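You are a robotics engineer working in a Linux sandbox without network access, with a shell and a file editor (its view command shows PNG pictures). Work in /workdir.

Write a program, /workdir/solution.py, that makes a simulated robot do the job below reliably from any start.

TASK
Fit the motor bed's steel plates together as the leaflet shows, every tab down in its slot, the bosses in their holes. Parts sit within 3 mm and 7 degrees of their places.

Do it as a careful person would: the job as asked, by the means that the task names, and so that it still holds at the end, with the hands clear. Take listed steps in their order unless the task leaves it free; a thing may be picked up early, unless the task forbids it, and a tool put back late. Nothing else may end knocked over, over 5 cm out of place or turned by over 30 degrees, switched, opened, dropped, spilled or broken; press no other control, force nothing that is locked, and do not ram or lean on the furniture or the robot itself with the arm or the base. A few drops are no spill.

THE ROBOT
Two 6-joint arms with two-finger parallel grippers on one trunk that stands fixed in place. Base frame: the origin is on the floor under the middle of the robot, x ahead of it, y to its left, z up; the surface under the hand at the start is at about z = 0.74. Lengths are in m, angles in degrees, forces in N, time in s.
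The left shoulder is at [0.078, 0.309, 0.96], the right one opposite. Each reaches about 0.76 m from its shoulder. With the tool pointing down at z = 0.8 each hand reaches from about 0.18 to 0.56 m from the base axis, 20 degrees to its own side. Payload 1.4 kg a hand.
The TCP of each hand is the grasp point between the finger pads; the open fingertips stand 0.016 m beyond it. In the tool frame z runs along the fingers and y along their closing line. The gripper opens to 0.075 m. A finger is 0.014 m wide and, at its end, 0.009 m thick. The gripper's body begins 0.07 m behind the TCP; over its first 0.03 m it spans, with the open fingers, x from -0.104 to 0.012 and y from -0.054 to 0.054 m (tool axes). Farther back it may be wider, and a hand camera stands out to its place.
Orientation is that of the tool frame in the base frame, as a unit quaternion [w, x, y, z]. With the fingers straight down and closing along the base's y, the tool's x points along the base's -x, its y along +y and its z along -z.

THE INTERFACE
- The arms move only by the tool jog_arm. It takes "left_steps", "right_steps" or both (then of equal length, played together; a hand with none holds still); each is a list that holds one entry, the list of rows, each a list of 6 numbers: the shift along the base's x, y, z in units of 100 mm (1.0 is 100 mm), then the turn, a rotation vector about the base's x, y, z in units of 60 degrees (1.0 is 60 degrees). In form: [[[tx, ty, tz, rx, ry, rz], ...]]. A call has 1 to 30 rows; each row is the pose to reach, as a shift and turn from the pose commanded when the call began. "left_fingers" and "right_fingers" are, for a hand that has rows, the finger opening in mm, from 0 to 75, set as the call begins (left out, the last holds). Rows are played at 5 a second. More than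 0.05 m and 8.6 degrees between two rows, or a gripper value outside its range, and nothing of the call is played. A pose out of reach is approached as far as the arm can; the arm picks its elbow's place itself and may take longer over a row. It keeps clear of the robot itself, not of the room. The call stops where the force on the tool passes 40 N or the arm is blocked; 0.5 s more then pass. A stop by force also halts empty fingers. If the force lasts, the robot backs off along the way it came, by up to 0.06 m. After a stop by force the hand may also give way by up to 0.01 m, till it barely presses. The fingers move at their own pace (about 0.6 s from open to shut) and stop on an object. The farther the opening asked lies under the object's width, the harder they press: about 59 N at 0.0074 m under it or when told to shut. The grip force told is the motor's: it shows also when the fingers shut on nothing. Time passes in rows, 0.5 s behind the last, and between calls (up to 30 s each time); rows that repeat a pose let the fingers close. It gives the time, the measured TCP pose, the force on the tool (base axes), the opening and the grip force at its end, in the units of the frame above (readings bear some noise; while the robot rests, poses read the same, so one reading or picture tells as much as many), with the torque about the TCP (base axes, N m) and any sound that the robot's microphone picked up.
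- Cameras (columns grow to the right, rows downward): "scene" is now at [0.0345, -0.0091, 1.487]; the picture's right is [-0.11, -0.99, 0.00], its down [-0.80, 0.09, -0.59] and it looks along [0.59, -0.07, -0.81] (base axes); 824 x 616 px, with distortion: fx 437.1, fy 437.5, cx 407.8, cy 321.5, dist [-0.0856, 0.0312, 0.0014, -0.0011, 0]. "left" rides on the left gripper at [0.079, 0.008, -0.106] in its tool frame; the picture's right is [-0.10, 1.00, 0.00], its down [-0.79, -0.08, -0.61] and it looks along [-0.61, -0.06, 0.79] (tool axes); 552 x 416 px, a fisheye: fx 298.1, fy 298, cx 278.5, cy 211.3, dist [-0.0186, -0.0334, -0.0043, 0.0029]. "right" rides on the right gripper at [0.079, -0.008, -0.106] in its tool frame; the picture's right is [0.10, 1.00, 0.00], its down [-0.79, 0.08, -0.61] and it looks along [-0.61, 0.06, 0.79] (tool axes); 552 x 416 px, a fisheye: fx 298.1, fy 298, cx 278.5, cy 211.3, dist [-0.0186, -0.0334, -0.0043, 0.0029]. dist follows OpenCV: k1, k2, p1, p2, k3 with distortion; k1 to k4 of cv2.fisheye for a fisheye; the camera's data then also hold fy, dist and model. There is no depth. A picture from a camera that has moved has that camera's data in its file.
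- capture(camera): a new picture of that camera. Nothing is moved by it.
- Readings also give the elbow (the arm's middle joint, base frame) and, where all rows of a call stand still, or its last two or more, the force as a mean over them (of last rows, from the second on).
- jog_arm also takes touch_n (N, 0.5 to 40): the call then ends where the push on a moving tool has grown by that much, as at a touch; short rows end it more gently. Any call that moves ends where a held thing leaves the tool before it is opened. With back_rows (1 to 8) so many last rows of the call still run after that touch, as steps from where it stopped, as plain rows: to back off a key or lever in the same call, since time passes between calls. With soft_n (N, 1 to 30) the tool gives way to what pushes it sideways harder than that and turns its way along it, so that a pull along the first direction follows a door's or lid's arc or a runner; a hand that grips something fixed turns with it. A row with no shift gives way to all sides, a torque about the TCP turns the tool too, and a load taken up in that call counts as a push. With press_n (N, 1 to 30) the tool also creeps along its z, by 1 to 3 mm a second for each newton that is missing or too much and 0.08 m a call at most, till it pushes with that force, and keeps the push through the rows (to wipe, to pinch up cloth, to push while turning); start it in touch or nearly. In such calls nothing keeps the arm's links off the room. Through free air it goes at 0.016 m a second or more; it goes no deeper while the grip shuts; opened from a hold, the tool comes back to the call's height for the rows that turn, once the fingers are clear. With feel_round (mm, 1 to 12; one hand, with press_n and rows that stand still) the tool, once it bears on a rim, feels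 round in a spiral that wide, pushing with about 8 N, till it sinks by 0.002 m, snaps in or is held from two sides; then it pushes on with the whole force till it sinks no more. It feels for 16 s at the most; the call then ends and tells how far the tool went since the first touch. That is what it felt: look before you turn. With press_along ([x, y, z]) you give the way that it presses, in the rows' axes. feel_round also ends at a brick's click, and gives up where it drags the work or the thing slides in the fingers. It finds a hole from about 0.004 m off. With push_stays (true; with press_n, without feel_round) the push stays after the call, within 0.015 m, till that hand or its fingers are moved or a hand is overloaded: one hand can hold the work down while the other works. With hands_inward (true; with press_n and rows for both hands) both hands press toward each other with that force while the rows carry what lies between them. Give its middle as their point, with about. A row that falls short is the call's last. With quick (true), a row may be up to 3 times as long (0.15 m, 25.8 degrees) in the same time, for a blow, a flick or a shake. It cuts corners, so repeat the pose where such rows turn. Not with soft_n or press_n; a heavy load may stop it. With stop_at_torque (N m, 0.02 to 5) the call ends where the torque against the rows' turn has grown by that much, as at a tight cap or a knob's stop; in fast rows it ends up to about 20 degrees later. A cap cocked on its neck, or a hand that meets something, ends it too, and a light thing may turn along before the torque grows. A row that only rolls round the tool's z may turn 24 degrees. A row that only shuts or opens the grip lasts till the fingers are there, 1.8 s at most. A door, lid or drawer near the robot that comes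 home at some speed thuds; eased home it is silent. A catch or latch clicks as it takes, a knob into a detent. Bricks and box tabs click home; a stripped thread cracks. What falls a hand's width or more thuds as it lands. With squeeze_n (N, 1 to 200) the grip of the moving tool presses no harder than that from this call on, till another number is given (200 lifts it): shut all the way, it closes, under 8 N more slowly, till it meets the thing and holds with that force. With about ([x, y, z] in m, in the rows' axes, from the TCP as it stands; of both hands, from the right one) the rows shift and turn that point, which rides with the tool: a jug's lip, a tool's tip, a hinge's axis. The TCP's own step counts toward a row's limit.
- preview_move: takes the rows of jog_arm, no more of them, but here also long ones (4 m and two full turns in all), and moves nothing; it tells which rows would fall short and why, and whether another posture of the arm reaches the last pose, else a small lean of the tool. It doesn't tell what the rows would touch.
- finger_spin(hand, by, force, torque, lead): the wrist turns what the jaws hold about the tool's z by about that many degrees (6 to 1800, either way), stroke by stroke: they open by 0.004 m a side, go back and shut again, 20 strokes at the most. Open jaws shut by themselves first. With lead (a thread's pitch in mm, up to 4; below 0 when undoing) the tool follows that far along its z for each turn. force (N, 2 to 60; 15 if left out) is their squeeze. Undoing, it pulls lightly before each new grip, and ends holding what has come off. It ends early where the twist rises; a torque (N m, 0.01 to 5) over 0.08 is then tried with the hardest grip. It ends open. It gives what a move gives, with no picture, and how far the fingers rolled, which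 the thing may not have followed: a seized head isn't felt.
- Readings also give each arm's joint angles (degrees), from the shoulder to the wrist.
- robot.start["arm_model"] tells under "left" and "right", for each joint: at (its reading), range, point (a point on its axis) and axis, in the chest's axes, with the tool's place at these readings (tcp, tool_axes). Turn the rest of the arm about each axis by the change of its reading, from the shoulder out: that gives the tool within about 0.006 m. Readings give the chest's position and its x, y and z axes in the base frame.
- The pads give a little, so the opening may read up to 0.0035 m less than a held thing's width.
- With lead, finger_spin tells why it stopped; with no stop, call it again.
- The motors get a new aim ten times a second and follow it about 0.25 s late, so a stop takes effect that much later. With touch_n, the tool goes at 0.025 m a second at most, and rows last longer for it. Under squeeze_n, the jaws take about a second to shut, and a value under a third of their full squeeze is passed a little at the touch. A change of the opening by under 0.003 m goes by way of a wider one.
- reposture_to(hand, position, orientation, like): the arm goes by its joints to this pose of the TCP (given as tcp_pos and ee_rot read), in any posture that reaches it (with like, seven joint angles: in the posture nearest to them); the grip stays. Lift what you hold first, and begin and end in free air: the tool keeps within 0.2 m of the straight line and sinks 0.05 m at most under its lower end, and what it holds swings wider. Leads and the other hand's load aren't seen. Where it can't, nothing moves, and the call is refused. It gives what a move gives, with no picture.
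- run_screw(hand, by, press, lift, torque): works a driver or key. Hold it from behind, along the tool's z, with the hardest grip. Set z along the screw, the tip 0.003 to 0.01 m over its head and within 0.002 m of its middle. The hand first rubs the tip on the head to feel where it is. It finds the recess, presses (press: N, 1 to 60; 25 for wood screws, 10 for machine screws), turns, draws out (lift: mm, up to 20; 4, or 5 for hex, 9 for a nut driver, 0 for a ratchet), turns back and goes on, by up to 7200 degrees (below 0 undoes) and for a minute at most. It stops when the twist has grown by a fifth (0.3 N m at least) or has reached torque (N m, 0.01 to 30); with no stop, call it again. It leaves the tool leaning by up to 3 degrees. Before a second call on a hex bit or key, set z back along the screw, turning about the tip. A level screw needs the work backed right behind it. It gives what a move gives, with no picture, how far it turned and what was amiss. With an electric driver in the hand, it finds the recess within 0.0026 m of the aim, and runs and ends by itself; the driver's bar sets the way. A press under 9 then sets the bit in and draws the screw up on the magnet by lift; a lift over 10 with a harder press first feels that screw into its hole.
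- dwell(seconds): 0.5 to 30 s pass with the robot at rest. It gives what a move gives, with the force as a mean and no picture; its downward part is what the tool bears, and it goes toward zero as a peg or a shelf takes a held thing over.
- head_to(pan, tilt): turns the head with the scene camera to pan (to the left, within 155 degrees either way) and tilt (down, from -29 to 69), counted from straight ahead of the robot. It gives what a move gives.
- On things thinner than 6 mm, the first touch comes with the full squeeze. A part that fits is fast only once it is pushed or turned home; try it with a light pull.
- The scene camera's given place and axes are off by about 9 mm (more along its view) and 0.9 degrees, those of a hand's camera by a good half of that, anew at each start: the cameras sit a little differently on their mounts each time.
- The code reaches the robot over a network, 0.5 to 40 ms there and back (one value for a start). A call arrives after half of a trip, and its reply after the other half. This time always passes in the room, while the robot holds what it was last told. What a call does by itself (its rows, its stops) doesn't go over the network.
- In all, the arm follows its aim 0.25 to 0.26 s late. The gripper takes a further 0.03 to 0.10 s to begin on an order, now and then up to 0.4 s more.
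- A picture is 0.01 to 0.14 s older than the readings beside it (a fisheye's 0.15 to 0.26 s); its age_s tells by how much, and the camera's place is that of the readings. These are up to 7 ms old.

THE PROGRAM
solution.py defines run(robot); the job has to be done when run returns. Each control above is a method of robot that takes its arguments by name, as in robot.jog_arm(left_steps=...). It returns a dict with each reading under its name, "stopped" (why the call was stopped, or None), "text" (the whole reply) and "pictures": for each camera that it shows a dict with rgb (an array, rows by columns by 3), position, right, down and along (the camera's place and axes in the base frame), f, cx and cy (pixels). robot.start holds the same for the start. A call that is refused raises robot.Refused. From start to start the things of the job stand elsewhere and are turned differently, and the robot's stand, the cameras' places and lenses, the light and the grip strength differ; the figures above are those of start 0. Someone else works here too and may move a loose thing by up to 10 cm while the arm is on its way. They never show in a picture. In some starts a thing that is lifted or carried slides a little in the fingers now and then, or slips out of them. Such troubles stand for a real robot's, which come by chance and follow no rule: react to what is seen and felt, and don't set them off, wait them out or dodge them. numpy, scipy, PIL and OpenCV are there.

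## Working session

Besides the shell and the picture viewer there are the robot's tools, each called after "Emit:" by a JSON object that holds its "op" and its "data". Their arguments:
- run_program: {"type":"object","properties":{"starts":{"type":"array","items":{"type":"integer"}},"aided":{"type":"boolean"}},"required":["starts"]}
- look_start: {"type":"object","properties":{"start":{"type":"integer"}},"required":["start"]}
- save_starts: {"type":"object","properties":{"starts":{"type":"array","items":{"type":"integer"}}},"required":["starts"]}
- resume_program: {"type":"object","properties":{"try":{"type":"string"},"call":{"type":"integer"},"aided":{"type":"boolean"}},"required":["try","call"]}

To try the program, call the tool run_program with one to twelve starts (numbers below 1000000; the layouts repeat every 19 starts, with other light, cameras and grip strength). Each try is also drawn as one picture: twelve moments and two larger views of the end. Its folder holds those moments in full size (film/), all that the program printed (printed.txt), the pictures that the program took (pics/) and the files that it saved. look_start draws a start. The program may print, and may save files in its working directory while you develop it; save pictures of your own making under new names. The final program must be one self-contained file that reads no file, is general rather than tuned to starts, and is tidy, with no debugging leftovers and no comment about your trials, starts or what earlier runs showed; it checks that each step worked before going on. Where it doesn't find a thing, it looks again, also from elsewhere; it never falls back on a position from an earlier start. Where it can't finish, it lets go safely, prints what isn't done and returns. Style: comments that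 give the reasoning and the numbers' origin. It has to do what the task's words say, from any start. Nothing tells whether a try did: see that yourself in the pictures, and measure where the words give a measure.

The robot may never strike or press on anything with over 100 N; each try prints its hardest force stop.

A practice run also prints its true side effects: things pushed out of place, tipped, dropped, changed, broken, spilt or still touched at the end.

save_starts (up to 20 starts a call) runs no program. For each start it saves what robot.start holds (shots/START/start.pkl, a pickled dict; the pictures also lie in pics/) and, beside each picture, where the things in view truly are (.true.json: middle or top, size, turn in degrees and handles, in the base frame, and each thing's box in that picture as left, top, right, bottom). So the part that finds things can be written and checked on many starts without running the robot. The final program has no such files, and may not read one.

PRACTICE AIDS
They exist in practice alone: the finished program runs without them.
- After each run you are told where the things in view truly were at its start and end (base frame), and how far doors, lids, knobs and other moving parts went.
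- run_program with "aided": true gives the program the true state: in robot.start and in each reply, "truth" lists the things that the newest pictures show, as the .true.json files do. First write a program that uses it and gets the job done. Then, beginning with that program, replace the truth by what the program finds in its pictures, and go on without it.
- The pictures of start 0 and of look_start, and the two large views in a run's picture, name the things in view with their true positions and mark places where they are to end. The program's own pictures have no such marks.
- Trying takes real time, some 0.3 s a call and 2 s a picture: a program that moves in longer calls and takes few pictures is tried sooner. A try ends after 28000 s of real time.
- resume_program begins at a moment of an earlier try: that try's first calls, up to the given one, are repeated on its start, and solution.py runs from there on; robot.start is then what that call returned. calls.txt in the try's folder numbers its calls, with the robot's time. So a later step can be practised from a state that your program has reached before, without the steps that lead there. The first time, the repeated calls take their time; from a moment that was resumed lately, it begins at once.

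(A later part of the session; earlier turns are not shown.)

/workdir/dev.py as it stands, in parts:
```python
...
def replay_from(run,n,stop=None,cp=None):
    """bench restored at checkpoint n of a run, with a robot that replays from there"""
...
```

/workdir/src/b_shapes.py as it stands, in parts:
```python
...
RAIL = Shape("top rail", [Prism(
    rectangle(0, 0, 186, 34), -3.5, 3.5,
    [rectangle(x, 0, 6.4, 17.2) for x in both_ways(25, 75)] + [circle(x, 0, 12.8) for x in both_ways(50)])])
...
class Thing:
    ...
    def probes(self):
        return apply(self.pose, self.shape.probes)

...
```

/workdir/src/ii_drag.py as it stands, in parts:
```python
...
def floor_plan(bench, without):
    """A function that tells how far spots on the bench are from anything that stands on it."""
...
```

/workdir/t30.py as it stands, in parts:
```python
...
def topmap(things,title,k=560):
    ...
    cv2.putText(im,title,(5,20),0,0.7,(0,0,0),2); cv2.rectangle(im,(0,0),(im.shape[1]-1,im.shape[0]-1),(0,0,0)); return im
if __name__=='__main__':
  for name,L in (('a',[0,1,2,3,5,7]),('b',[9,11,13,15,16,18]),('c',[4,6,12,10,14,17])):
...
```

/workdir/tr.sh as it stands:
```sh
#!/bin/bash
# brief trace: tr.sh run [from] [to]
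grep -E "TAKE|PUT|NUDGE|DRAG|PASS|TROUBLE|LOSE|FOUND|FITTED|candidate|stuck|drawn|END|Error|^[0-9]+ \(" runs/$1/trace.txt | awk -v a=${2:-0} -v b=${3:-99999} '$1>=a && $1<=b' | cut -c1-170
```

```bash
cd /workdir && timeout 500 python3 t36.py 15 & 
cd /workdir && cat > t60.py <<'E'
exec(open('t30.py').read().split('if __name__')[0])
b=replay_from('025_start53',78)
r=[t for t in b.loose if t.shape is RAIL][-1]
room=floor_plan(b,r)
for t in b.fixtures: print(t.shape.name,t.probes.min(0).round(3).tolist(),t.probes.max(0).round(3).tolist())
print(r.probes.min(0).round(3).tolist(),r.probes.max(0).round(3).tolist(),b.sole.probes.max(0).round(3).tolist(),b.wall)
for y in np.arange(-0.03,0.05,0.005): print('%.3f'%y,(room(np.c_[np.arange(0.42,0.68,0.02),np.full(13,y)])*1000).round())
cv2.imwrite('v/m.png',topmap(b.things,'53',1000)[200:700,200:1000])
E
python3 t60.py; wait
```

```text
leaflet [0.661, -0.166, 0.74] [0.828, 0.265, 0.998]
short plate stand [0.288, 0.242, 0.74] [0.491, 0.464, 0.766]
long plate stand [0.209, -0.339, 0.74] [0.456, -0.15, 0.766]
rail rest [0.432, 0.041, 0.74] [0.551, 0.183, 0.754]
boss block [0.492, -0.228, 0.74] [0.532, -0.028, 0.752]
[0.431, -0.031, 0.74] [0.618, 0.007, 0.759] [0.404, 0.167, 0.748] 0.7119628155336544
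15 Br0:-0>0.44,-0.15 Rr0:3>0.44,-0.42 DRAGl-45/6 | | Rr-10:3 Rr-30:4 Br-15:1 Br-15:1 Br-30:1 Bl-30:1 31sTraceback (most recent call last):
  File "/workdir/t60.py", line 7, in <module>
    for y in np.arange(-0.03,0.05,0.005): print('%.3f'%y,(room(np.c_[np.arange(0.42,0.68,0.02),np.full(13,y)])*1000).round())
                                                               ~~~~~^^^^^^^^^^^^^^^^^^^^^^^^^^^^^^^^^^^^^^^^^
    res = self.concatenate(tuple(objs), axis=axis)
ValueError: all the input array dimensions except for the concatenation axis must match exactly, but along dimension 0, the array at index 0 has size 14 and the array at index 1 has size 13
```

```bash
cd /workdir && ./tr.sh 025_start66 | grep -v FITTED | cut -c1-150; echo; ./tr.sh 025_start62 | grep -v FITTED | cut -c1-150
```

```text
46 (top rail [0.709 0.136 0.744] 0.78) (top rail [0.581 -0.065 0.755] 0.78)
46 (round boss [0.401 0.062 0.759] 0.84) (round boss [0.385 0.136 0.759] 0.81) (round boss [0.317 -0.120 0.750] 0.65) (round boss [0.323 0.003 0.751] 
46 TAKE round boss right -0.06 21.60 [0.00 0.00 -10.50 0.00 0.00 0.00]
53 PUT round boss [0.457 -0.360 0.754] [0.00 0.00 1.00]
54 TROUBLE the round boss slipped out of the fingers
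54 LOSE round boss [0.418 0.040 0.855]
70 candidate round boss [0.438 0.087 0.759] [-0.01 0.00 -1.00] 0.76
70 FOUND round boss [0.438 0.087 0.759] [-0.01 0.00 -1.00]
70 TAKE round boss right 0.33 21.60 [5.00 0.00 -11.86 0.00 -30.00 0.00]
77 PUT round boss [0.457 -0.360 0.754] [0.00 0.00 1.00]
78 TROUBLE the round boss slipped out of the fingers
78 LOSE round boss [0.410 0.110 0.854]
95 candidate round boss [0.350 0.210 0.751] [-1.00 0.01 0.01] 0.72
95 FOUND round boss [0.350 0.210 0.751] [-1.00 0.01 0.01]
95 NUDGE round boss right 90 24 [0.467 0.085 0.752] [-0.047 0.017 -0.000] 3
101   drawn [-46.90 17.34 0.00] miss [9.15 -7.37 -4.44] [2.20 -1.20 2.60]
104 NUDGE round boss right 90 12 [0.439 0.091 0.752] [-0.044 0.025 -0.000] 3
109   drawn [-43.56 24.55 0.00] miss [7.42 -6.87 -5.03] [1.50 -1.20 1.90]
112 NUDGE round boss left -90 -12 [0.410 0.129 0.752] [-0.033 -0.037 -0.000] 3
119   drawn [-33.30 -37.30 0.00] miss [-1.72 5.42 -5.19] [0.70 1.00 1.40]
123 TAKE top rail right 2.34 34.00 [5.00 0.00 -14.36 0.00 -30.00 0.00]
130 PUT top rail [0.457 -0.390 0.743] [0.00 0.00 1.00]
137 TROUBLE the round boss cannot be taken as it lies
137 LOSE round boss [0.363 0.085 0.758]
152 candidate round boss [0.363 0.085 0.759] [0.00 0.01 -1.00] 0.73
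152 FOUND round boss [0.363 0.085 0.759] [0.00 0.01 -1.00]
152 TAKE round boss right 8.93 21.60 [-11.87 0.00 11.42 0.00 122.00 0.00]
159 PUT round boss [0.427 -0.450 0.751] [1.00 0.00 0.00]
167 DRAG left -45 [707.04 211.33 38.89 -999.24] [747.23 353.34 -126.76 -991.93]
173   drawn [42.01 141.47 0.01] miss [0.54 10.07 -5.92] [-2.80 -0.50 5.60]
176 DRAG left -45 [743.59 219.55 52.18 998.64] [597.02 236.77 812.22 583.35]
181   drawn [-144.09 17.51 0.29] miss [4.12 3.95 -2.70] [0.40 0.40 6.80]
186 TAKE long rib right 0.01 5.00 [1.74 0.00 -45.97 0.00 -10.00 0.00]
192 TROUBLE the long rib slipped out of the fingers
192 LOSE long rib [0.462 -0.297 0.832]
194 FOUND long rib [0.453 -0.297 0.780] [0.02 0.02 1.00]
194 TAKE long rib right 0.01 5.00 [1.74 0.00 -45.97 0.00 -10.00 0.00]
226 TAKE long rib right 0.04 5.00 [0.00 0.00 -45.00 0.00 0.00 0.00]
259 TAKE square middle rib left 1.08 5.00 [5.00 0.00 -46.36 0.00 -30.00 0.00]
288 TAKE square middle rib left 1.13 5.00 [5.00 0.00 -46.36 0.00 -30.00 0.00]
320 TAKE sloped end rib left 1.13 5.00 [5.00 0.00 -46.36 0.00 -30.00 0.00]
353 TAKE sloped end rib left 1.06 5.00 [5.00 0.00 -46.36 0.00 -30.00 0.00]
378   stuck
401 TAKE lifting eye right -0.06 5.00 [0.00 0.00 -49.00 0.00 0.00 0.00]
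427 TAKE lifting eye right 0.55 5.00 [6.43 0.00 -49.76 0.00 -40.00 0.00]
453 TAKE top rail right 4.13 34.00 [3.42 0.00 -14.43 0.00 -20.00 0.00]
484 TAKE top rail left 3.65 34.00 [6.43 0.00 -13.76 0.00 -40.00 0.00]
490 TROUBLE the top rail did not come between the fingers as it should
490 LOSE top rail [0.677 0.270 0.743]
499 candidate top rail [0.677 0.269 0.744] [0.00 0.00 1.00] 0.75
499 FOUND top rail [0.677 0.269 0.744] [0.00 0.00 1.00]
499 TAKE top rail left 4.17 34.00 [16.43 0.00 -13.76 0.00 -40.00 0.00]
505 TROUBLE the top rail slipped out of the fingers
505 LOSE top rail [0.686 0.268 0.801]
514 FOUND top rail [0.664 0.281 0.744] [0.00 -0.00 1.00]
514 TAKE top rail left 4.48 34.00 [-3.57 0.00 -13.76 0.00 -40.00 0.00]
543 TAKE round boss right 5.26 21.60 [9.21 0.00 -7.20 0.00 -67.00 0.00]
572 TAKE round boss left 7.21 21.60 [9.51 0.00 -6.10 0.00 -72.00 0.00]
604 TAKE round boss left 5.91 21.60 [-6.16 0.00 -11.42 0.00 38.00 0.00]
632 TAKE round boss left 7.42 21.60 [9.21 0.00 -7.20 0.00 -67.00 0.00]
665 END 0 open

41 (top rail [0.439 0.124 0.751] 0.77) (top rail [0.695 0.152 0.755] 0.63)
41 (round boss [0.656 -0.287 0.751] 0.69) (round boss [0.586 0.008 0.752] 0.56) (round boss [0.713 -0.076 0.752] 0.55) (round boss [0.606 -0.147 0.751
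53 candidate round boss [0.604 -0.147 0.751] [0.02 -0.01 1.00] 0.71
53 FOUND round boss [0.604 -0.147 0.751] [0.02 -0.01 1.00]
53 candidate round boss [0.713 -0.076 0.751] [0.04 0.01 1.00] 0.66
53 FOUND round boss [0.713 -0.076 0.751] [0.04 0.01 1.00]
53 TAKE top rail right 4.87 34.00 [6.43 0.00 -13.76 0.00 -40.00 0.00]
60 PUT top rail [0.491 -0.420 0.743] [0.00 0.00 1.00]
68 DRAG right -45 [415.65 -401.31 963.29 -268.47] [421.39 -387.46 931.62 -363.43]
73   drawn [2.70 11.50 1.23] miss [-0.93 -2.40 -1.56] [1.60 -1.30 5.60]
76 DRAG left 45 [676.68 224.03 216.90 -976.19] [675.92 341.02 199.77 -979.84]
82   drawn [-0.42 116.86 -19.06] miss [2.71 4.13 -5.52] [-0.20 0.00 8.30]
85 DRAG left -45 [684.06 347.44 380.46 -924.80] [600.91 312.99 814.02 -580.84]
90   drawn [-82.31 -34.66 0.63] miss [8.63 6.29 -3.74] [-1.00 0.80 6.30]
93 NUDGE round boss right 90 0 [0.716 -0.071 0.763] [-0.025 -0.043 0.000] 5
100   drawn [-25.00 -43.30 0.00] miss [-4.93 3.17 -13.68] [3.20 2.00 1.40]
103 TROUBLE the round boss is not where it was
103 LOSE round boss [0.682 -0.118 0.749]
117 candidate round boss [0.712 -0.086 0.750] [-1.00 -0.00 -0.04] 0.67
117 FOUND round boss [0.712 -0.086 0.750] [-1.00 -0.00 -0.04]
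117 TAKE long rib right 0.55 5.00 [6.43 0.00 -45.76 0.00 -40.00 0.00]
148 TAKE long rib right 0.10 5.00 [3.42 0.00 -46.43 0.00 -20.00 0.00]
180 TAKE square middle rib left 1.09 5.00 [5.00 0.00 -46.36 0.00 -30.00 0.00]
210 TAKE square middle rib left 1.14 5.00 [5.00 0.00 -46.36 0.00 -30.00 0.00]
247 TAKE sloped end rib left 1.16 5.00 [5.00 0.00 -46.36 0.00 -30.00 0.00]
286 TAKE sloped end rib left 1.30 5.00 [5.00 0.00 -46.36 0.00 -30.00 0.00]
312 TAKE lifting eye right -0.02 5.00 [1.74 0.00 -49.97 0.00 -10.00 0.00]
338 TAKE lifting eye right 1.34 5.00 [7.66 0.00 -48.65 0.00 -50.00 0.00]
340 TROUBLE the lifting eye is not quite where it was
340 TROUBLE the lifting eye cannot be taken as it lies
340 LOSE lifting eye [0.555 -0.213 0.779]
353 candidate lifting eye [0.392 -0.080 0.788] [-0.04 0.40 -0.92] 0.30
403 candidate lifting eye [0.554 -0.215 0.780] [0.02 0.00 1.00] 0.70
403 FOUND lifting eye [0.554 -0.215 0.780] [0.02 0.00 1.00]
403 TAKE lifting eye right 1.16 5.00 [7.66 0.00 -48.65 0.00 -50.00 0.00]
437 TAKE top rail right 4.91 34.00 [7.66 0.00 -12.65 0.00 -50.00 0.00]
468 TAKE top rail left 6.11 34.00 [16.43 0.00 -13.76 0.00 -40.00 0.00]
497 TAKE round boss right 1.15 21.60 [5.00 0.00 -11.86 0.00 -30.00 0.00]
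522 TAKE round boss right 1.54 21.60 [6.43 0.00 -11.26 0.00 -40.00 0.00]
554 TAKE round boss left 6.04 21.60 [6.43 0.00 -15.76 0.00 -40.00 0.00]
581 TAKE round boss right 7.61 21.60 [-6.16 0.00 -15.92 0.00 38.00 0.00]
614 END 0 open
```

```bash
cd /workdir && cat src/gg_search.py src/j_fit.py
```

```text
# --------------------------------------------------------------------------------------
# Looking again, when a part has slipped or something has been moved.
# --------------------------------------------------------------------------------------

def level_frame(thing):
    return pose(thing.middle) @ turn(EZ, heading(thing.pose[:3, 0]))


def lying(thing):
    return thing.shape is BOSS and abs(thing.pose[2, 2]) < 0.7


def find_near(bench, views, thing, search, turns=(0,)):
    """Fit a part within `search` of where it is believed to be; the fit, and the part stays put if it is poor."""
    before, frame = thing.pose, level_frame(thing)
    spread = spreads((4, 4, 0.8), (1, 1, 8 * lying(thing)) if thing.shape is BOSS else (4, 0.7, 3))
    offsets = grid(max(1.2 * MM, search / 14), search, search, 0)
    if bench.holder(thing):       # in the other hand it rests on nothing
        spread, offsets = spreads(4, 2), offsets @ views[0].pose[:3, :3].T
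    elif len(turns) > 1:
        spread = np.maximum(spread, spreads((search / MM, search / MM, 0), (0, 0, max(turns))))
    result = refit(views, thing, bench.things, spread, frame, [about(thing.middle, turn(EZ, a)) for a in turns], offsets)
    trace('near', thing.shape.name, result.six * UNITS, result.support, result.count)  #DEV
    result.good = result.support > 0.42 and result.count >= 25
    if not result.good:
        thing.pose = before
    return result


def look_around(bench, spots):
    """Pictures of the spots from two sides with each free hand, and one from the head."""
    views = []
    bench.park(*bench.arms.values())
    try:
        bench.floor = TALLEST
        for arm in bench.arms.values():
            for spot in spots if arm.held is None else ():
                way = spot - SHOULDER[arm.hand][:2]
                for swing in (-35, 35) if np.linalg.norm(way) < 0.8 else ():
                    steep = np.interp(np.linalg.norm(way), (0.35, 0.65), (-5, -35))
                    views += bench.look_at(arm, np.r_[spot, TABLE], heading(way) + swing, steep)
            bench.park(arm)
    finally:
        bench.floor = TABLE
    return views + [bench.look("scene")]


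def around_spot(bench, spot, reach):
    return np.clip([spot - reach, spot + reach], *bench.region)


def review(bench, views):
    """Go over all that these views should show. What has moved is followed, or noted as missing."""
    for base in [bench.sole] + [thing for thing in bench.fixtures if thing.shape is not LEAFLET]:
        group = [base] + (bench.fitted if base is bench.sole else
                          [thing for thing in bench.loose if base.shape in STANDS and base.nearest(thing.probes, 4 * MM) < 3 * MM])
        frame, others = pose([*base.pose[:2, 3], TABLE]), [thing for thing in bench.things if thing not in group]
        result = fit(clearest(views, base.middle, 4), group, frame, FLAT, others, gap=5)
        motion = result.motion
        if result.count >= 80 and result.support < 0.42:
            edge_map = EdgeMap(views, around_spot(bench, frame[:2, 3], 0.3), others)
            place, result = find_fixture(edge_map, placed(group, inverse(frame)), range(-45, 46, 3), others)
            motion = place @ inverse(frame)
        if base in bench.missing and result.support >= 0.42:
            bench.missing.remove(base)
        trace('review', base.shape.name, to_six(inverse(frame) @ motion @ frame) * UNITS, result.support, result.count)  #DEV
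        for thing in group if result.count >= 80 and result.support >= 0.42 else ():
            thing.pose = motion @ thing.pose
            thing.home = None if thing.home is None else motion @ thing.home
    for thing in [thing for thing in bench.loose + bench.fitted if not bench.holder(thing)]:
        near = [view for view in clearest(views, thing.middle, 3) if np.linalg.norm(thing.middle - view.eye) < 0.42]
        if sum(len(Edges(view, [thing], bench.things)) for view in near) >= 90:
            before = thing.pose
            if not find_near(bench, near, thing, 4 * MM).good:
                lose(bench, thing)
            elif thing in bench.fitted:
                thing.pose = before


def lose(bench, thing):
    trace('LOSE', thing.shape.name, thing.middle)  #DEV
    for things in (bench.loose, bench.fitted, bench.missing):
        if thing in things:
            things.remove(thing)
    thing.home = None
    bench.missing.append(thing)


def find_missing(bench, views, regions, enough=CONVINCING):
    """First where each missing part would most likely have fallen, then anywhere in the regions."""
    def known(thing, place):
        thing.pose = place
        bench.missing.remove(thing)
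        bench.loose.append(thing)
        trace('FOUND', thing.shape.name, thing.middle, thing.pose[2, :3])  #DEV
        show('found', clearest(views, thing.middle, 2), [thing], bench.things)  #DEV
    for thing in list(bench.missing):
        for guess in thing.likely:
            trial = Thing(thing.shape, guess)
            result = find_near(bench, clearest(views, trial.middle, 3), trial, 14 * MM)
            if result.good and result.support > CONVINCING and not trial.overlaps(bench.things):
                known(thing, trial.pose)
                break
    for region, shape in itertools.product(regions, PARTS):
        wanted = [thing for thing in bench.missing if thing.shape is shape]
        for thing, (match, found) in zip(wanted, find_parts(views, shape, bench.things, len(wanted), region) if wanted else ()):
            trace('candidate', shape.name, found.middle, found.pose[2, :3], match)  #DEV
            if match > enough:
                known(thing, found.pose)
            elif match > 0.4:     # worth a closer look
                thing.pose = found.pose


def search(bench):
    """Look for the missing parts: from where the hands are, then closely, then all over the bench.

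    In the end a fair match will do, since the hand looks again from close by before it grips.
    """
    near = [arm for arm in bench.arms.values() if np.linalg.norm(arm.tool[:3, 3] - bench.missing[0].middle) < 0.2]
    find_missing(bench, [bench.look(arm.hand) for arm in near], [])
    everywhere = [bench.sole.pose[:2, 3] + [x, y] for y in both_ways(0.13, 0.42) for x in (-0.04, 0.2)]
    views = []
    for wide, enough in ((False, CONVINCING), (True, CONVINCING), (False, 0.46)):
        if bench.missing:
            spot = bench.missing[0].middle[:2]
            views += look_around(bench, everywhere if wide else [spot])
            review(bench, views)
            find_missing(bench, views, [bench.region if wide else around_spot(bench, spot, 0.26)], enough)
    if bench.missing:
        raise Trouble(f"a {bench.missing[0].shape.name} is nowhere to be seen")


# --------------------------------------------------------------------------------------
# Putting a held part into its place.
# --------------------------------------------------------------------------------------

def watch(bench, arm, poses):
    """Bring the other hand's camera to where it sees most of the held part, which is to go through these poses.

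    Returns the camera to watch with, which is the head's if the hand finds no place.
    """
    watcher = bench.arms[other(arm.hand)]
    worker = [arm.things(arm.rough_angles(place @ inverse(arm.grip))) for place in poses]
    parts = [Thing(arm.held.shape, place) for place in poses]
    others = [thing for thing in bench.things if thing is not arm.held]
    obstacles = Obstacles(others + parts, bench.wall, arm=sum(worker, []))
    view, side = copy.copy(watcher.newest_view), 1 if watcher.hand == "right" else -1
    view.blockers, rated = worker[0], []
    for yaw, pitch, aside in itertools.product(range(-30, 151, 20), (-10, -30, -50), (-30, 0, 30)):
        for distance in (0.2, 0.25, 0.3, 0.36):
            tool = viewpoint(watcher.hand, parts[0].middle - [0, 0, 0.01], side * yaw, pitch, distance, aside=aside)
            angles = watcher.rough_angles(tool)
            if leeway(angles) > 6 and bench.clearance(watcher, angles, obstacles, WIDE) > 22 * MM:
                view.pose = tool @ watcher.calibration.mount
                edges = Edges(view, parts[:1], others)
                # Edges that run along the part say nothing of where it is lengthwise.
                rated.append((len(edges) * np.sum(np.abs(edges.tangents @ poses[0][:3, 0]) < 0.8), tool))
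                break
    for score, tool in sorted(rated, key=lambda entry: -entry[0])[:8]:
        goal = watcher.angles_for(tool)
        if bench.route(watcher, goal, WIDE):
            trace('watch', np.sqrt(score))  #DEV
            try:
                bench.travel(watcher, goal, fingers=WIDE)
                return watcher.hand
            except Trouble as trouble:
                note(trouble)
    bench.park(watcher)
    return "scene"


def measure_held(bench, arm, watcher, doubt):
    """Where the part sits in the hand, from the hand's own camera, which sees it edge on, and the watching one."""
    thing, views = arm.held, [bench.look(camera) for camera in (arm.hand, watcher)]
    if not any(view.anchored for view in views):
        raise Lost(bench.sole)
    tool, before = arm.tool, thing.pose
    result = refit(views, thing, bench.things, spreads((doubt / MM, 0.5, doubt / MM), (0, doubt / MM, 0.4)), tool)
    if result.support < 0.6:      # it may have slid or swung between the pads
        slid, middle = Thing(thing.shape, before), apply(tool, 10 * MM * EZ)
        swings = [about(middle, turn(tool[:3, 1], a)) for a in range(-32, 33, 4)]
        wide = refit(views, slid, [t for t in bench.things if t is not thing], spreads((10, 0.7, 10), (0.7, 12, 0.7)), tool,
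                     swings, grid(1.5 * MM, 21 * MM, 0, 21 * MM) @ tool[:3, :3].T)
        trace('slid?', result.support, result.evidence, wide.six * UNITS, wide.support, wide.evidence)  #DEV
        if wide.evidence > 1.15 * result.evidence:
            thing.pose, result = slid.pose, wide
    trace('held', [int(v.anchored) for v in views], result.six * UNITS, result.support, result.count, 'drift', arm.drift * UNITS)  #DEV
    if doubt > MM or result.support < 0.6: show('held', views, [thing, bench.sole] + bench.fitted, bench.things, (before, tool))  #DEV
    if result.support < 0.3:
        raise Trouble(f"the {thing.shape.name} is not to be seen in the hand")
    arm.grip = inverse(tool) @ thing.pose


def hover(bench, arm, watcher, place):
    """Hold the part still at this pose, as the cameras see it."""
    for _ in range(3):
        arm.steady(place @ inverse(arm.grip), 0.7 * MM)
        measure_held(bench, arm, watcher, MM)
        miss = np.linalg.norm(arm.held.probes - apply(place, arm.held.shape.probes), axis=1).max()
        trace('  hover', offset(arm, place) * UNITS, miss / MM)  #DEV
        if miss < 2.5 * MM:
            break
    if miss > 1.0 * MM:
        arm.steady(place @ inverse(arm.grip), 0.7 * MM)


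def offset(arm, goal):
    """Of the held part from its goal, in the goal's axes, by the joints' readings."""
    return to_six(inverse(goal) @ arm.tool @ arm.grip)


def press(arm, goal, poses, forces, shake=None):
    """Lead the part through poses and push with forces (N), both in the goal's frame, one of each a row."""
    back, foot = inverse(arm.grip), apply(arm.grip, EZ * arm.held.shape.box[0, 2])
    arm.follow([arm.angles_for(goal @ place @ back) for place in poses], [(goal[:3, :3] @ force, foot) for force in forces],
               shake=None if shake is None else [shake] * (len(poses) - 1) + [0])
    trace('  press', np.array(forces[-1]), '->', offset(arm, goal) * UNITS)  #DEV
    peek(arm, goal)  #DEV


def ramp(start, end, count):
    return [np.array(start) + (np.array(end) - np.array(start)) * (i + 1) / count for i in range(count)]


def catch_slot(bench, arm, watcher, goal):
    """Get tabs or a spigot into their openings, which have 0.4 mm to spare a side and no lead-in.

    The part leans, so that one edge of its foot is lowest. That edge lands inside the opening, short of the far wall,
    and is dragged against the wall; there the rest of the foot has room and drops in.
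    """
    shape = arm.held.shape
    inward = (SHOULDER[arm.hand] - goal[:3, 3]) @ goal[:3, :3] * [1, 1, 0]
    inward = unit(inward) if shape is BOSS else np.sign(inward) * EY
    half, lean = (6, 9) if shape is BOSS else (2.5, 6)
    corner = inward * half * MM + EZ * shape.box[0, 2]
    tilt = pose(axes=rotation(cross(EZ, inward) * lean * DEG))

    def at(short, height):
        foot = corner + inward * (0.4 * MM - short) + EZ * (height + ENTRY[shape])
        return pose(foot) @ tilt @ pose(-corner)
    hover(bench, arm, watcher, goal @ at(1.6 * MM, 3 * MM))
    down, pull, caught = -3.5 * EZ, 3.5 * inward, ENTRY[shape] - 3 * MM
    press(arm, goal, [at(1.6 * MM, z) for z in ramp(3 * MM, 0, 3)] + [at(1.6 * MM, 0)] * 4, [0 * EZ] * 3 + ramp(0 * EZ, down, 4))
    if offset(arm, goal)[2] > caught:
        press(arm, goal, [at(short, -0.5 * MM) for short in ramp(1.6 * MM, 0, 8)], ramp(down, down + pull, 8))
    for size in (0, 2.5, 4):
        if offset(arm, goal)[2] < caught:
            return True
        # The pull fades, or the wall's friction would hold the foot up.
        forces = [1.8 * down + pull * (1 - row / 15) + cross(EZ, inward) * size * np.sin(row * np.pi / 4) for row in range(16)]
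        press(arm, goal, [at(0, -MM)] * 16, forces, shake=1.6)
    return offset(arm, goal)[2] < caught


def way_down(shape, height):
    """A rail comes down with one end lower, so that it meets its four tabs one after the other."""
    return shift(z=height) @ turn(EY, np.clip(height / (75 * MM) / DEG, 0, 3) * (shape is RAIL))


def work_down(arm, goal):
    """Lower the part. Where it catches, push and waggle it, each time a little more; whether it got down."""
    shape, stalls = arm.held.shape, 0
    while stalls < 5:
        start = offset(arm, goal)
        height = start[2]
        if stalls == 0:
            end = to_six(way_down(shape, max(height - 16 * MM, 0)))
            poses = [from_six(six) for six in ramp(start * [0, 0, 1, 1, 1, 0], end, 8)]
            press(arm, goal, poses + poses[-1:] * 2, [-4 * EZ * (height < 20 * MM)] * 10)
        else:
            phases = np.arange(24) * np.pi / 6
            size = (stalls - 1) / 3
            press(arm, goal, [way_down(shape, height - 2 * MM) @ turn(EZ, 2.0 * size * np.sin(1.5 * a)) for a in phases],
                  [np.array([3.5 * size * np.sin(a), 4 * size * np.sin(2 * a), -6]) for a in phases], shake=1.6)
        now = offset(arm, goal)[2]
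        if now < 0.7 * MM:
            return True
        stalls = 0 if height - now > (11 * MM if stalls == 0 else 2.5 * MM) else stalls + 1
    return False


def resting_on(bench, shape, home):
    """A rail's or boss's pose on the parts that carry it, as these truly sit."""
    carriers, spots = {RAIL: ((MIDDLE_RIB, END_RIB), [(x, 0, 0) for x in both_ways(25, 75)]),
                       BOSS: ((RAIL,), [(0, 0, -10)])}.get(shape, ((), []))
    shifts = []
    for spot in apply(home, np.array(spots).reshape(-1, 3) * MM):
        under = min((thing for thing in bench.fitted if thing.shape in carriers),
                    key=lambda thing: thing.nearest(spot[None], 0.05))
        shifts.append(apply(under.pose @ inverse(under.home), spot) - spot)
    return pose(np.mean(shifts, 0) * [1, 1, 0.5]) @ home if shifts else home


def misfit(thing, home):
    """How far a part stands above its place at the worst point, and how far its middle is to the side."""
    if thing.shape is BOSS:
        home = home @ turn(EZ, heading(home[:3, :3].T @ thing.pose[:3, 0]))
    else:
        home = min((home @ half for half in HALF_TURNS), key=lambda place: np.abs(place - thing.pose).sum())
    miss = thing.probes - apply(home, thing.shape.probes)
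    return miss[:, 2].max(), np.linalg.norm(miss[:, :2].mean(0)), home


def accept(bench, thing, home):
    """Count a part as fitted if it is within the task's 3 mm; one that stands on its tabs is over 6 mm too high."""
    tidy_pose(thing)
    high, aside, home = misfit(thing, home)
    if max(high, aside) < 3 * MM:
        thing.home = home
        bench.loose.remove(thing)
        bench.fitted.append(thing)
    return thing.home is not None


def check_fitted(bench, views, things):
    """Parts have some play in their places, and are nudged by those that come after them."""
    for thing in things:
        spread = spreads((0.7, 0.7, 2), (2, 2, 0) if thing.shape is BOSS else (2, 1, 0.7))
        start = to_six(inverse(thing.home) @ thing.pose)
        result = fit(views, [Thing(thing.shape, thing.home)], thing.home, spread,
                     [other for other in bench.things if other is not thing], start=start)
        if result.count > 40 and result.support > 0.4:
            thing.pose = result.motion @ thing.home
        trace('   ', thing.shape.name, result.six * UNITS, result.support, result.count, 'misfit', np.array(misfit(thing, thing.home)[:2]) / MM)  #DEV


def set_in(bench, arm, home):
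    thing, goal = arm.held, resting_on(bench, arm.held.shape, home)
    entry = ENTRY[thing.shape]
    high = goal @ shift(z=entry + 30 * MM)
    bench.travel(arm, arm.angles_for(high @ inverse(arm.grip)))
    thing.likely = [goal @ shift(z=z) for z in (0, entry)] + thing.likely
    watcher = watch(bench, arm, [goal @ shift(z=entry + 15 * MM), goal, goal @ shift(z=entry + 50 * MM)])
    for attempt in range(3):
        measure_held(bench, arm, watcher, 2.5 * MM)
        trace('  high', offset(arm, goal) * UNITS, 'goal', to_six(inverse(home) @ goal)[:3] / MM)  #DEV
        if not plan_move([as_held(arm)], home, around(bench, thing), entry + 20 * MM):
            raise Trouble(f"the {thing.shape.name} has slid too far in the fingers")
        if thing.shape in (LONG_RIB, EYE, BOSS):
            caught = catch_slot(bench, arm, watcher, goal)
        else:                     # notches have lead-ins, and the rail's slots more room
            hover(bench, arm, watcher, goal @ way_down(thing.shape, entry + (7 if thing.shape is RAIL else 4) * MM))
            caught = True
        if caught and work_down(arm, goal):
            break
        trace('  stuck')  #DEV
        arm.follow([arm.angles] * 2)
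        arm.glide(shift(z=entry + 18 * MM - offset(arm, goal)[2]) @ arm.tool, 3 * MM)
    else:
        raise Trouble(f"the {thing.shape.name} does not go in")
    arm.glide(above(let_go(arm), 45 * MM), 6 * MM)
    thing.pose = goal
    views = [bench.look(camera) for camera in (arm.hand, watcher)]
    result = refit(views, thing, bench.things, spreads((1, 1, 3), (3, 2, 1)), goal)
    trace('FITTED', thing.shape.name, result.six * UNITS, result.support, result.count)  #DEV
    show('fitted', views, [thing], bench.things)  #DEV
    if result.support < 0.42:
        raise Lost(thing)
    if not accept(bench, thing, home):
        raise Trouble(f"the {thing.shape.name} is not right down")
    check_fitted(bench, views, bench.fitted)
```

```bash
cd /workdir && awk '$1>=336 && $1<=356' runs/025_start62/trace.txt | cut -c1-170 | head -40; echo; grep -B8 -A14 "TROUBLE the long rib is not quite" runs/025_start54/trace.txt | cut -c1-170; ls runs/025_start62/s03[3-5]* runs/025_start54/s0[01]*.jpg
```

```text
337 FITTED lifting eye [0.20 -0.90 0.12 -0.63 0.06 -0.03] 0.73 220
337     long rib [0.18 -0.58 -0.54 -0.71 0.04 -0.03] 0.71 402 misfit [-0.44 0.30]
337     long rib [0.28 -0.41 -0.51 -0.39 0.06 -0.02] 0.74 444 misfit [-0.38 0.38]
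337     square middle rib [-0.36 0.79 -0.41 0.68 0.00 -0.20] 0.77 343 misfit [-0.38 0.59]
337     square middle rib [-0.34 0.78 -0.53 0.41 -0.10 -0.06] 0.78 317 misfit [-0.41 0.70]
337     sloped end rib [-0.24 0.25 -0.21 0.09 -0.01 -0.16] 0.81 377 misfit [-0.20 0.32]
337     sloped end rib [-0.01 0.40 -0.52 -0.24 0.09 -0.31] 0.82 197 misfit [-0.39 0.49]
337     lifting eye [0.19 -0.68 0.07 -0.39 0.04 0.03] 0.72 149 misfit [0.10 0.54]
337 checkpoint 335 t 951.80 wall 1590 cpu 220 MB 312
338 TAKE lifting eye right 1.34 5.00 [7.66 0.00 -48.65 0.00 -50.00 0.00]
340 near lifting eye [2.10 6.46 -0.38 -6.02 -0.14 5.11] 0.60 137
340 TROUBLE the lifting eye is not quite where it was
340 checkpoint 339 t 963.80 wall 1603 cpu 222 MB 312
340 TROUBLE the lifting eye cannot be taken as it lies
340 LOSE lifting eye [0.555 -0.213 0.779]
340 checkpoint 339 t 963.80 wall 1606 cpu 223 MB 312
353 review sole plate [-0.00 -0.03 0.00 0.00 0.00 0.01] 0.77 782
353 review short plate stand [0.82 0.96 0.00 0.00 0.00 -0.03] 0.71 437
353 review long plate stand [0.55 -0.09 0.00 0.00 0.00 0.06] 0.72 1874
353 review rail rest [0.76 0.93 0.00 0.00 0.00 -0.03] 0.81 140
353 review boss block [1.15 -0.54 0.00 0.00 0.00 -0.08] 0.85 409
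353 near top rail [-0.22 0.13 0.07 1.03 -0.21 -0.16] 0.82 231
353 near round boss [0.80 0.11 0.10 -0.20 -0.16 0.00] 0.71 213
353 near long rib [-0.55 0.10 -0.21 -0.10 -0.12 -0.14] 0.83 109
353 near long rib [-0.21 0.61 0.02 1.03 0.14 -0.23] 0.80 97
353 near square middle rib [0.19 -0.23 0.14 -0.93 -0.19 0.33] 0.82 260
353 near sloped end rib [0.10 0.15 -0.05 0.09 -0.00 -0.00] 0.76 397
353 near lifting eye [-0.17 0.39 -0.30 0.56 -0.05 0.79] 0.75 323
353 candidate lifting eye [0.392 -0.080 0.788] [-0.04 0.40 -0.92] 0.30

104 NUDGE round boss right 90 12 [0.766 -0.186 0.744] [-0.020 0.046 -0.000] 3
106 near round boss [0.99 -0.96 -0.23 0.33 -0.61 -0.00] 0.77 147
108   over [0.44 3.28 6.06 0.25 -0.35 0.21]
109   drawn [-19.70 45.95 0.00] miss [8.02 -24.28 -4.96] [-0.80 -2.20 2.40]
112 near round boss [4.31 3.16 0.54 -0.28 -0.64 -0.00] 0.76 148
112 checkpoint 111 t 299.60 wall 474 cpu 73 MB 312
112 TAKE long rib right 0.28 5.00 [5.00 0.00 -46.36 0.00 -30.00 0.00]
114 near long rib [5.67 4.49 -0.42 8.26 0.76 0.04] 0.71 238
114 TROUBLE the long rib is not quite where it was
114 checkpoint 113 t 305.70 wall 483 cpu 74 MB 312
114 TAKE long rib right 0.28 5.00 [5.00 0.00 -46.36 0.00 -30.00 0.00]
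116 near long rib [0.69 -2.87 0.22 -3.87 -0.42 0.10] 0.69 208
118 miss [0.23 1.37 -0.26 -0.13 -0.20 0.19]
119 width 4.70
121 watch 231.07
124 held (1 1) [0.87 -0.20 -0.90 -0.00 0.66 -0.46] 0.70 499 drift [0.19 0.25 -0.05 0.04 0.05 0.02]
124   high [-0.61 0.01 39.07 -0.04 0.67 0.16] goal [0.000 0.000 0.000]
131 held (1 1) [0.20 0.27 0.28 0.00 0.11 -0.27] 0.62 488 drift [0.00 0.16 0.00 -0.01 -0.02 -0.01]
131   hover [-0.44 0.79 -0.75 -0.04 0.23 0.30] 1.81
137   press [0.00 0.00 -3.50] -> [-1.49 0.42 1.23 -5.85 0.13 -0.12]
138   press [-0.00 -0.00 -4.00] -> [-0.46 1.03 -1.26 -0.05 0.15 0.02]
140 let go, spring [-0.01 1.10 0.29 -0.04 -0.01 0.24]
143 FITTED long rib [-0.31 -0.29 -0.37 -0.53 0.05 0.12] 0.63 530
runs/025_start54/s0080_check.jpg
runs/025_start54/s0088_check.jpg
runs/025_start54/s0112_check.jpg
runs/025_start54/s0124_held.jpg
runs/025_start54/s0143_fitted.jpg
runs/025_start54/s0159_found.jpg
runs/025_start54/s0170_held.jpg
runs/025_start54/s0188_fitted.jpg
runs/025_start62/s0337_fitted.jpg
runs/025_start62/s0337_fitted.pkl
```

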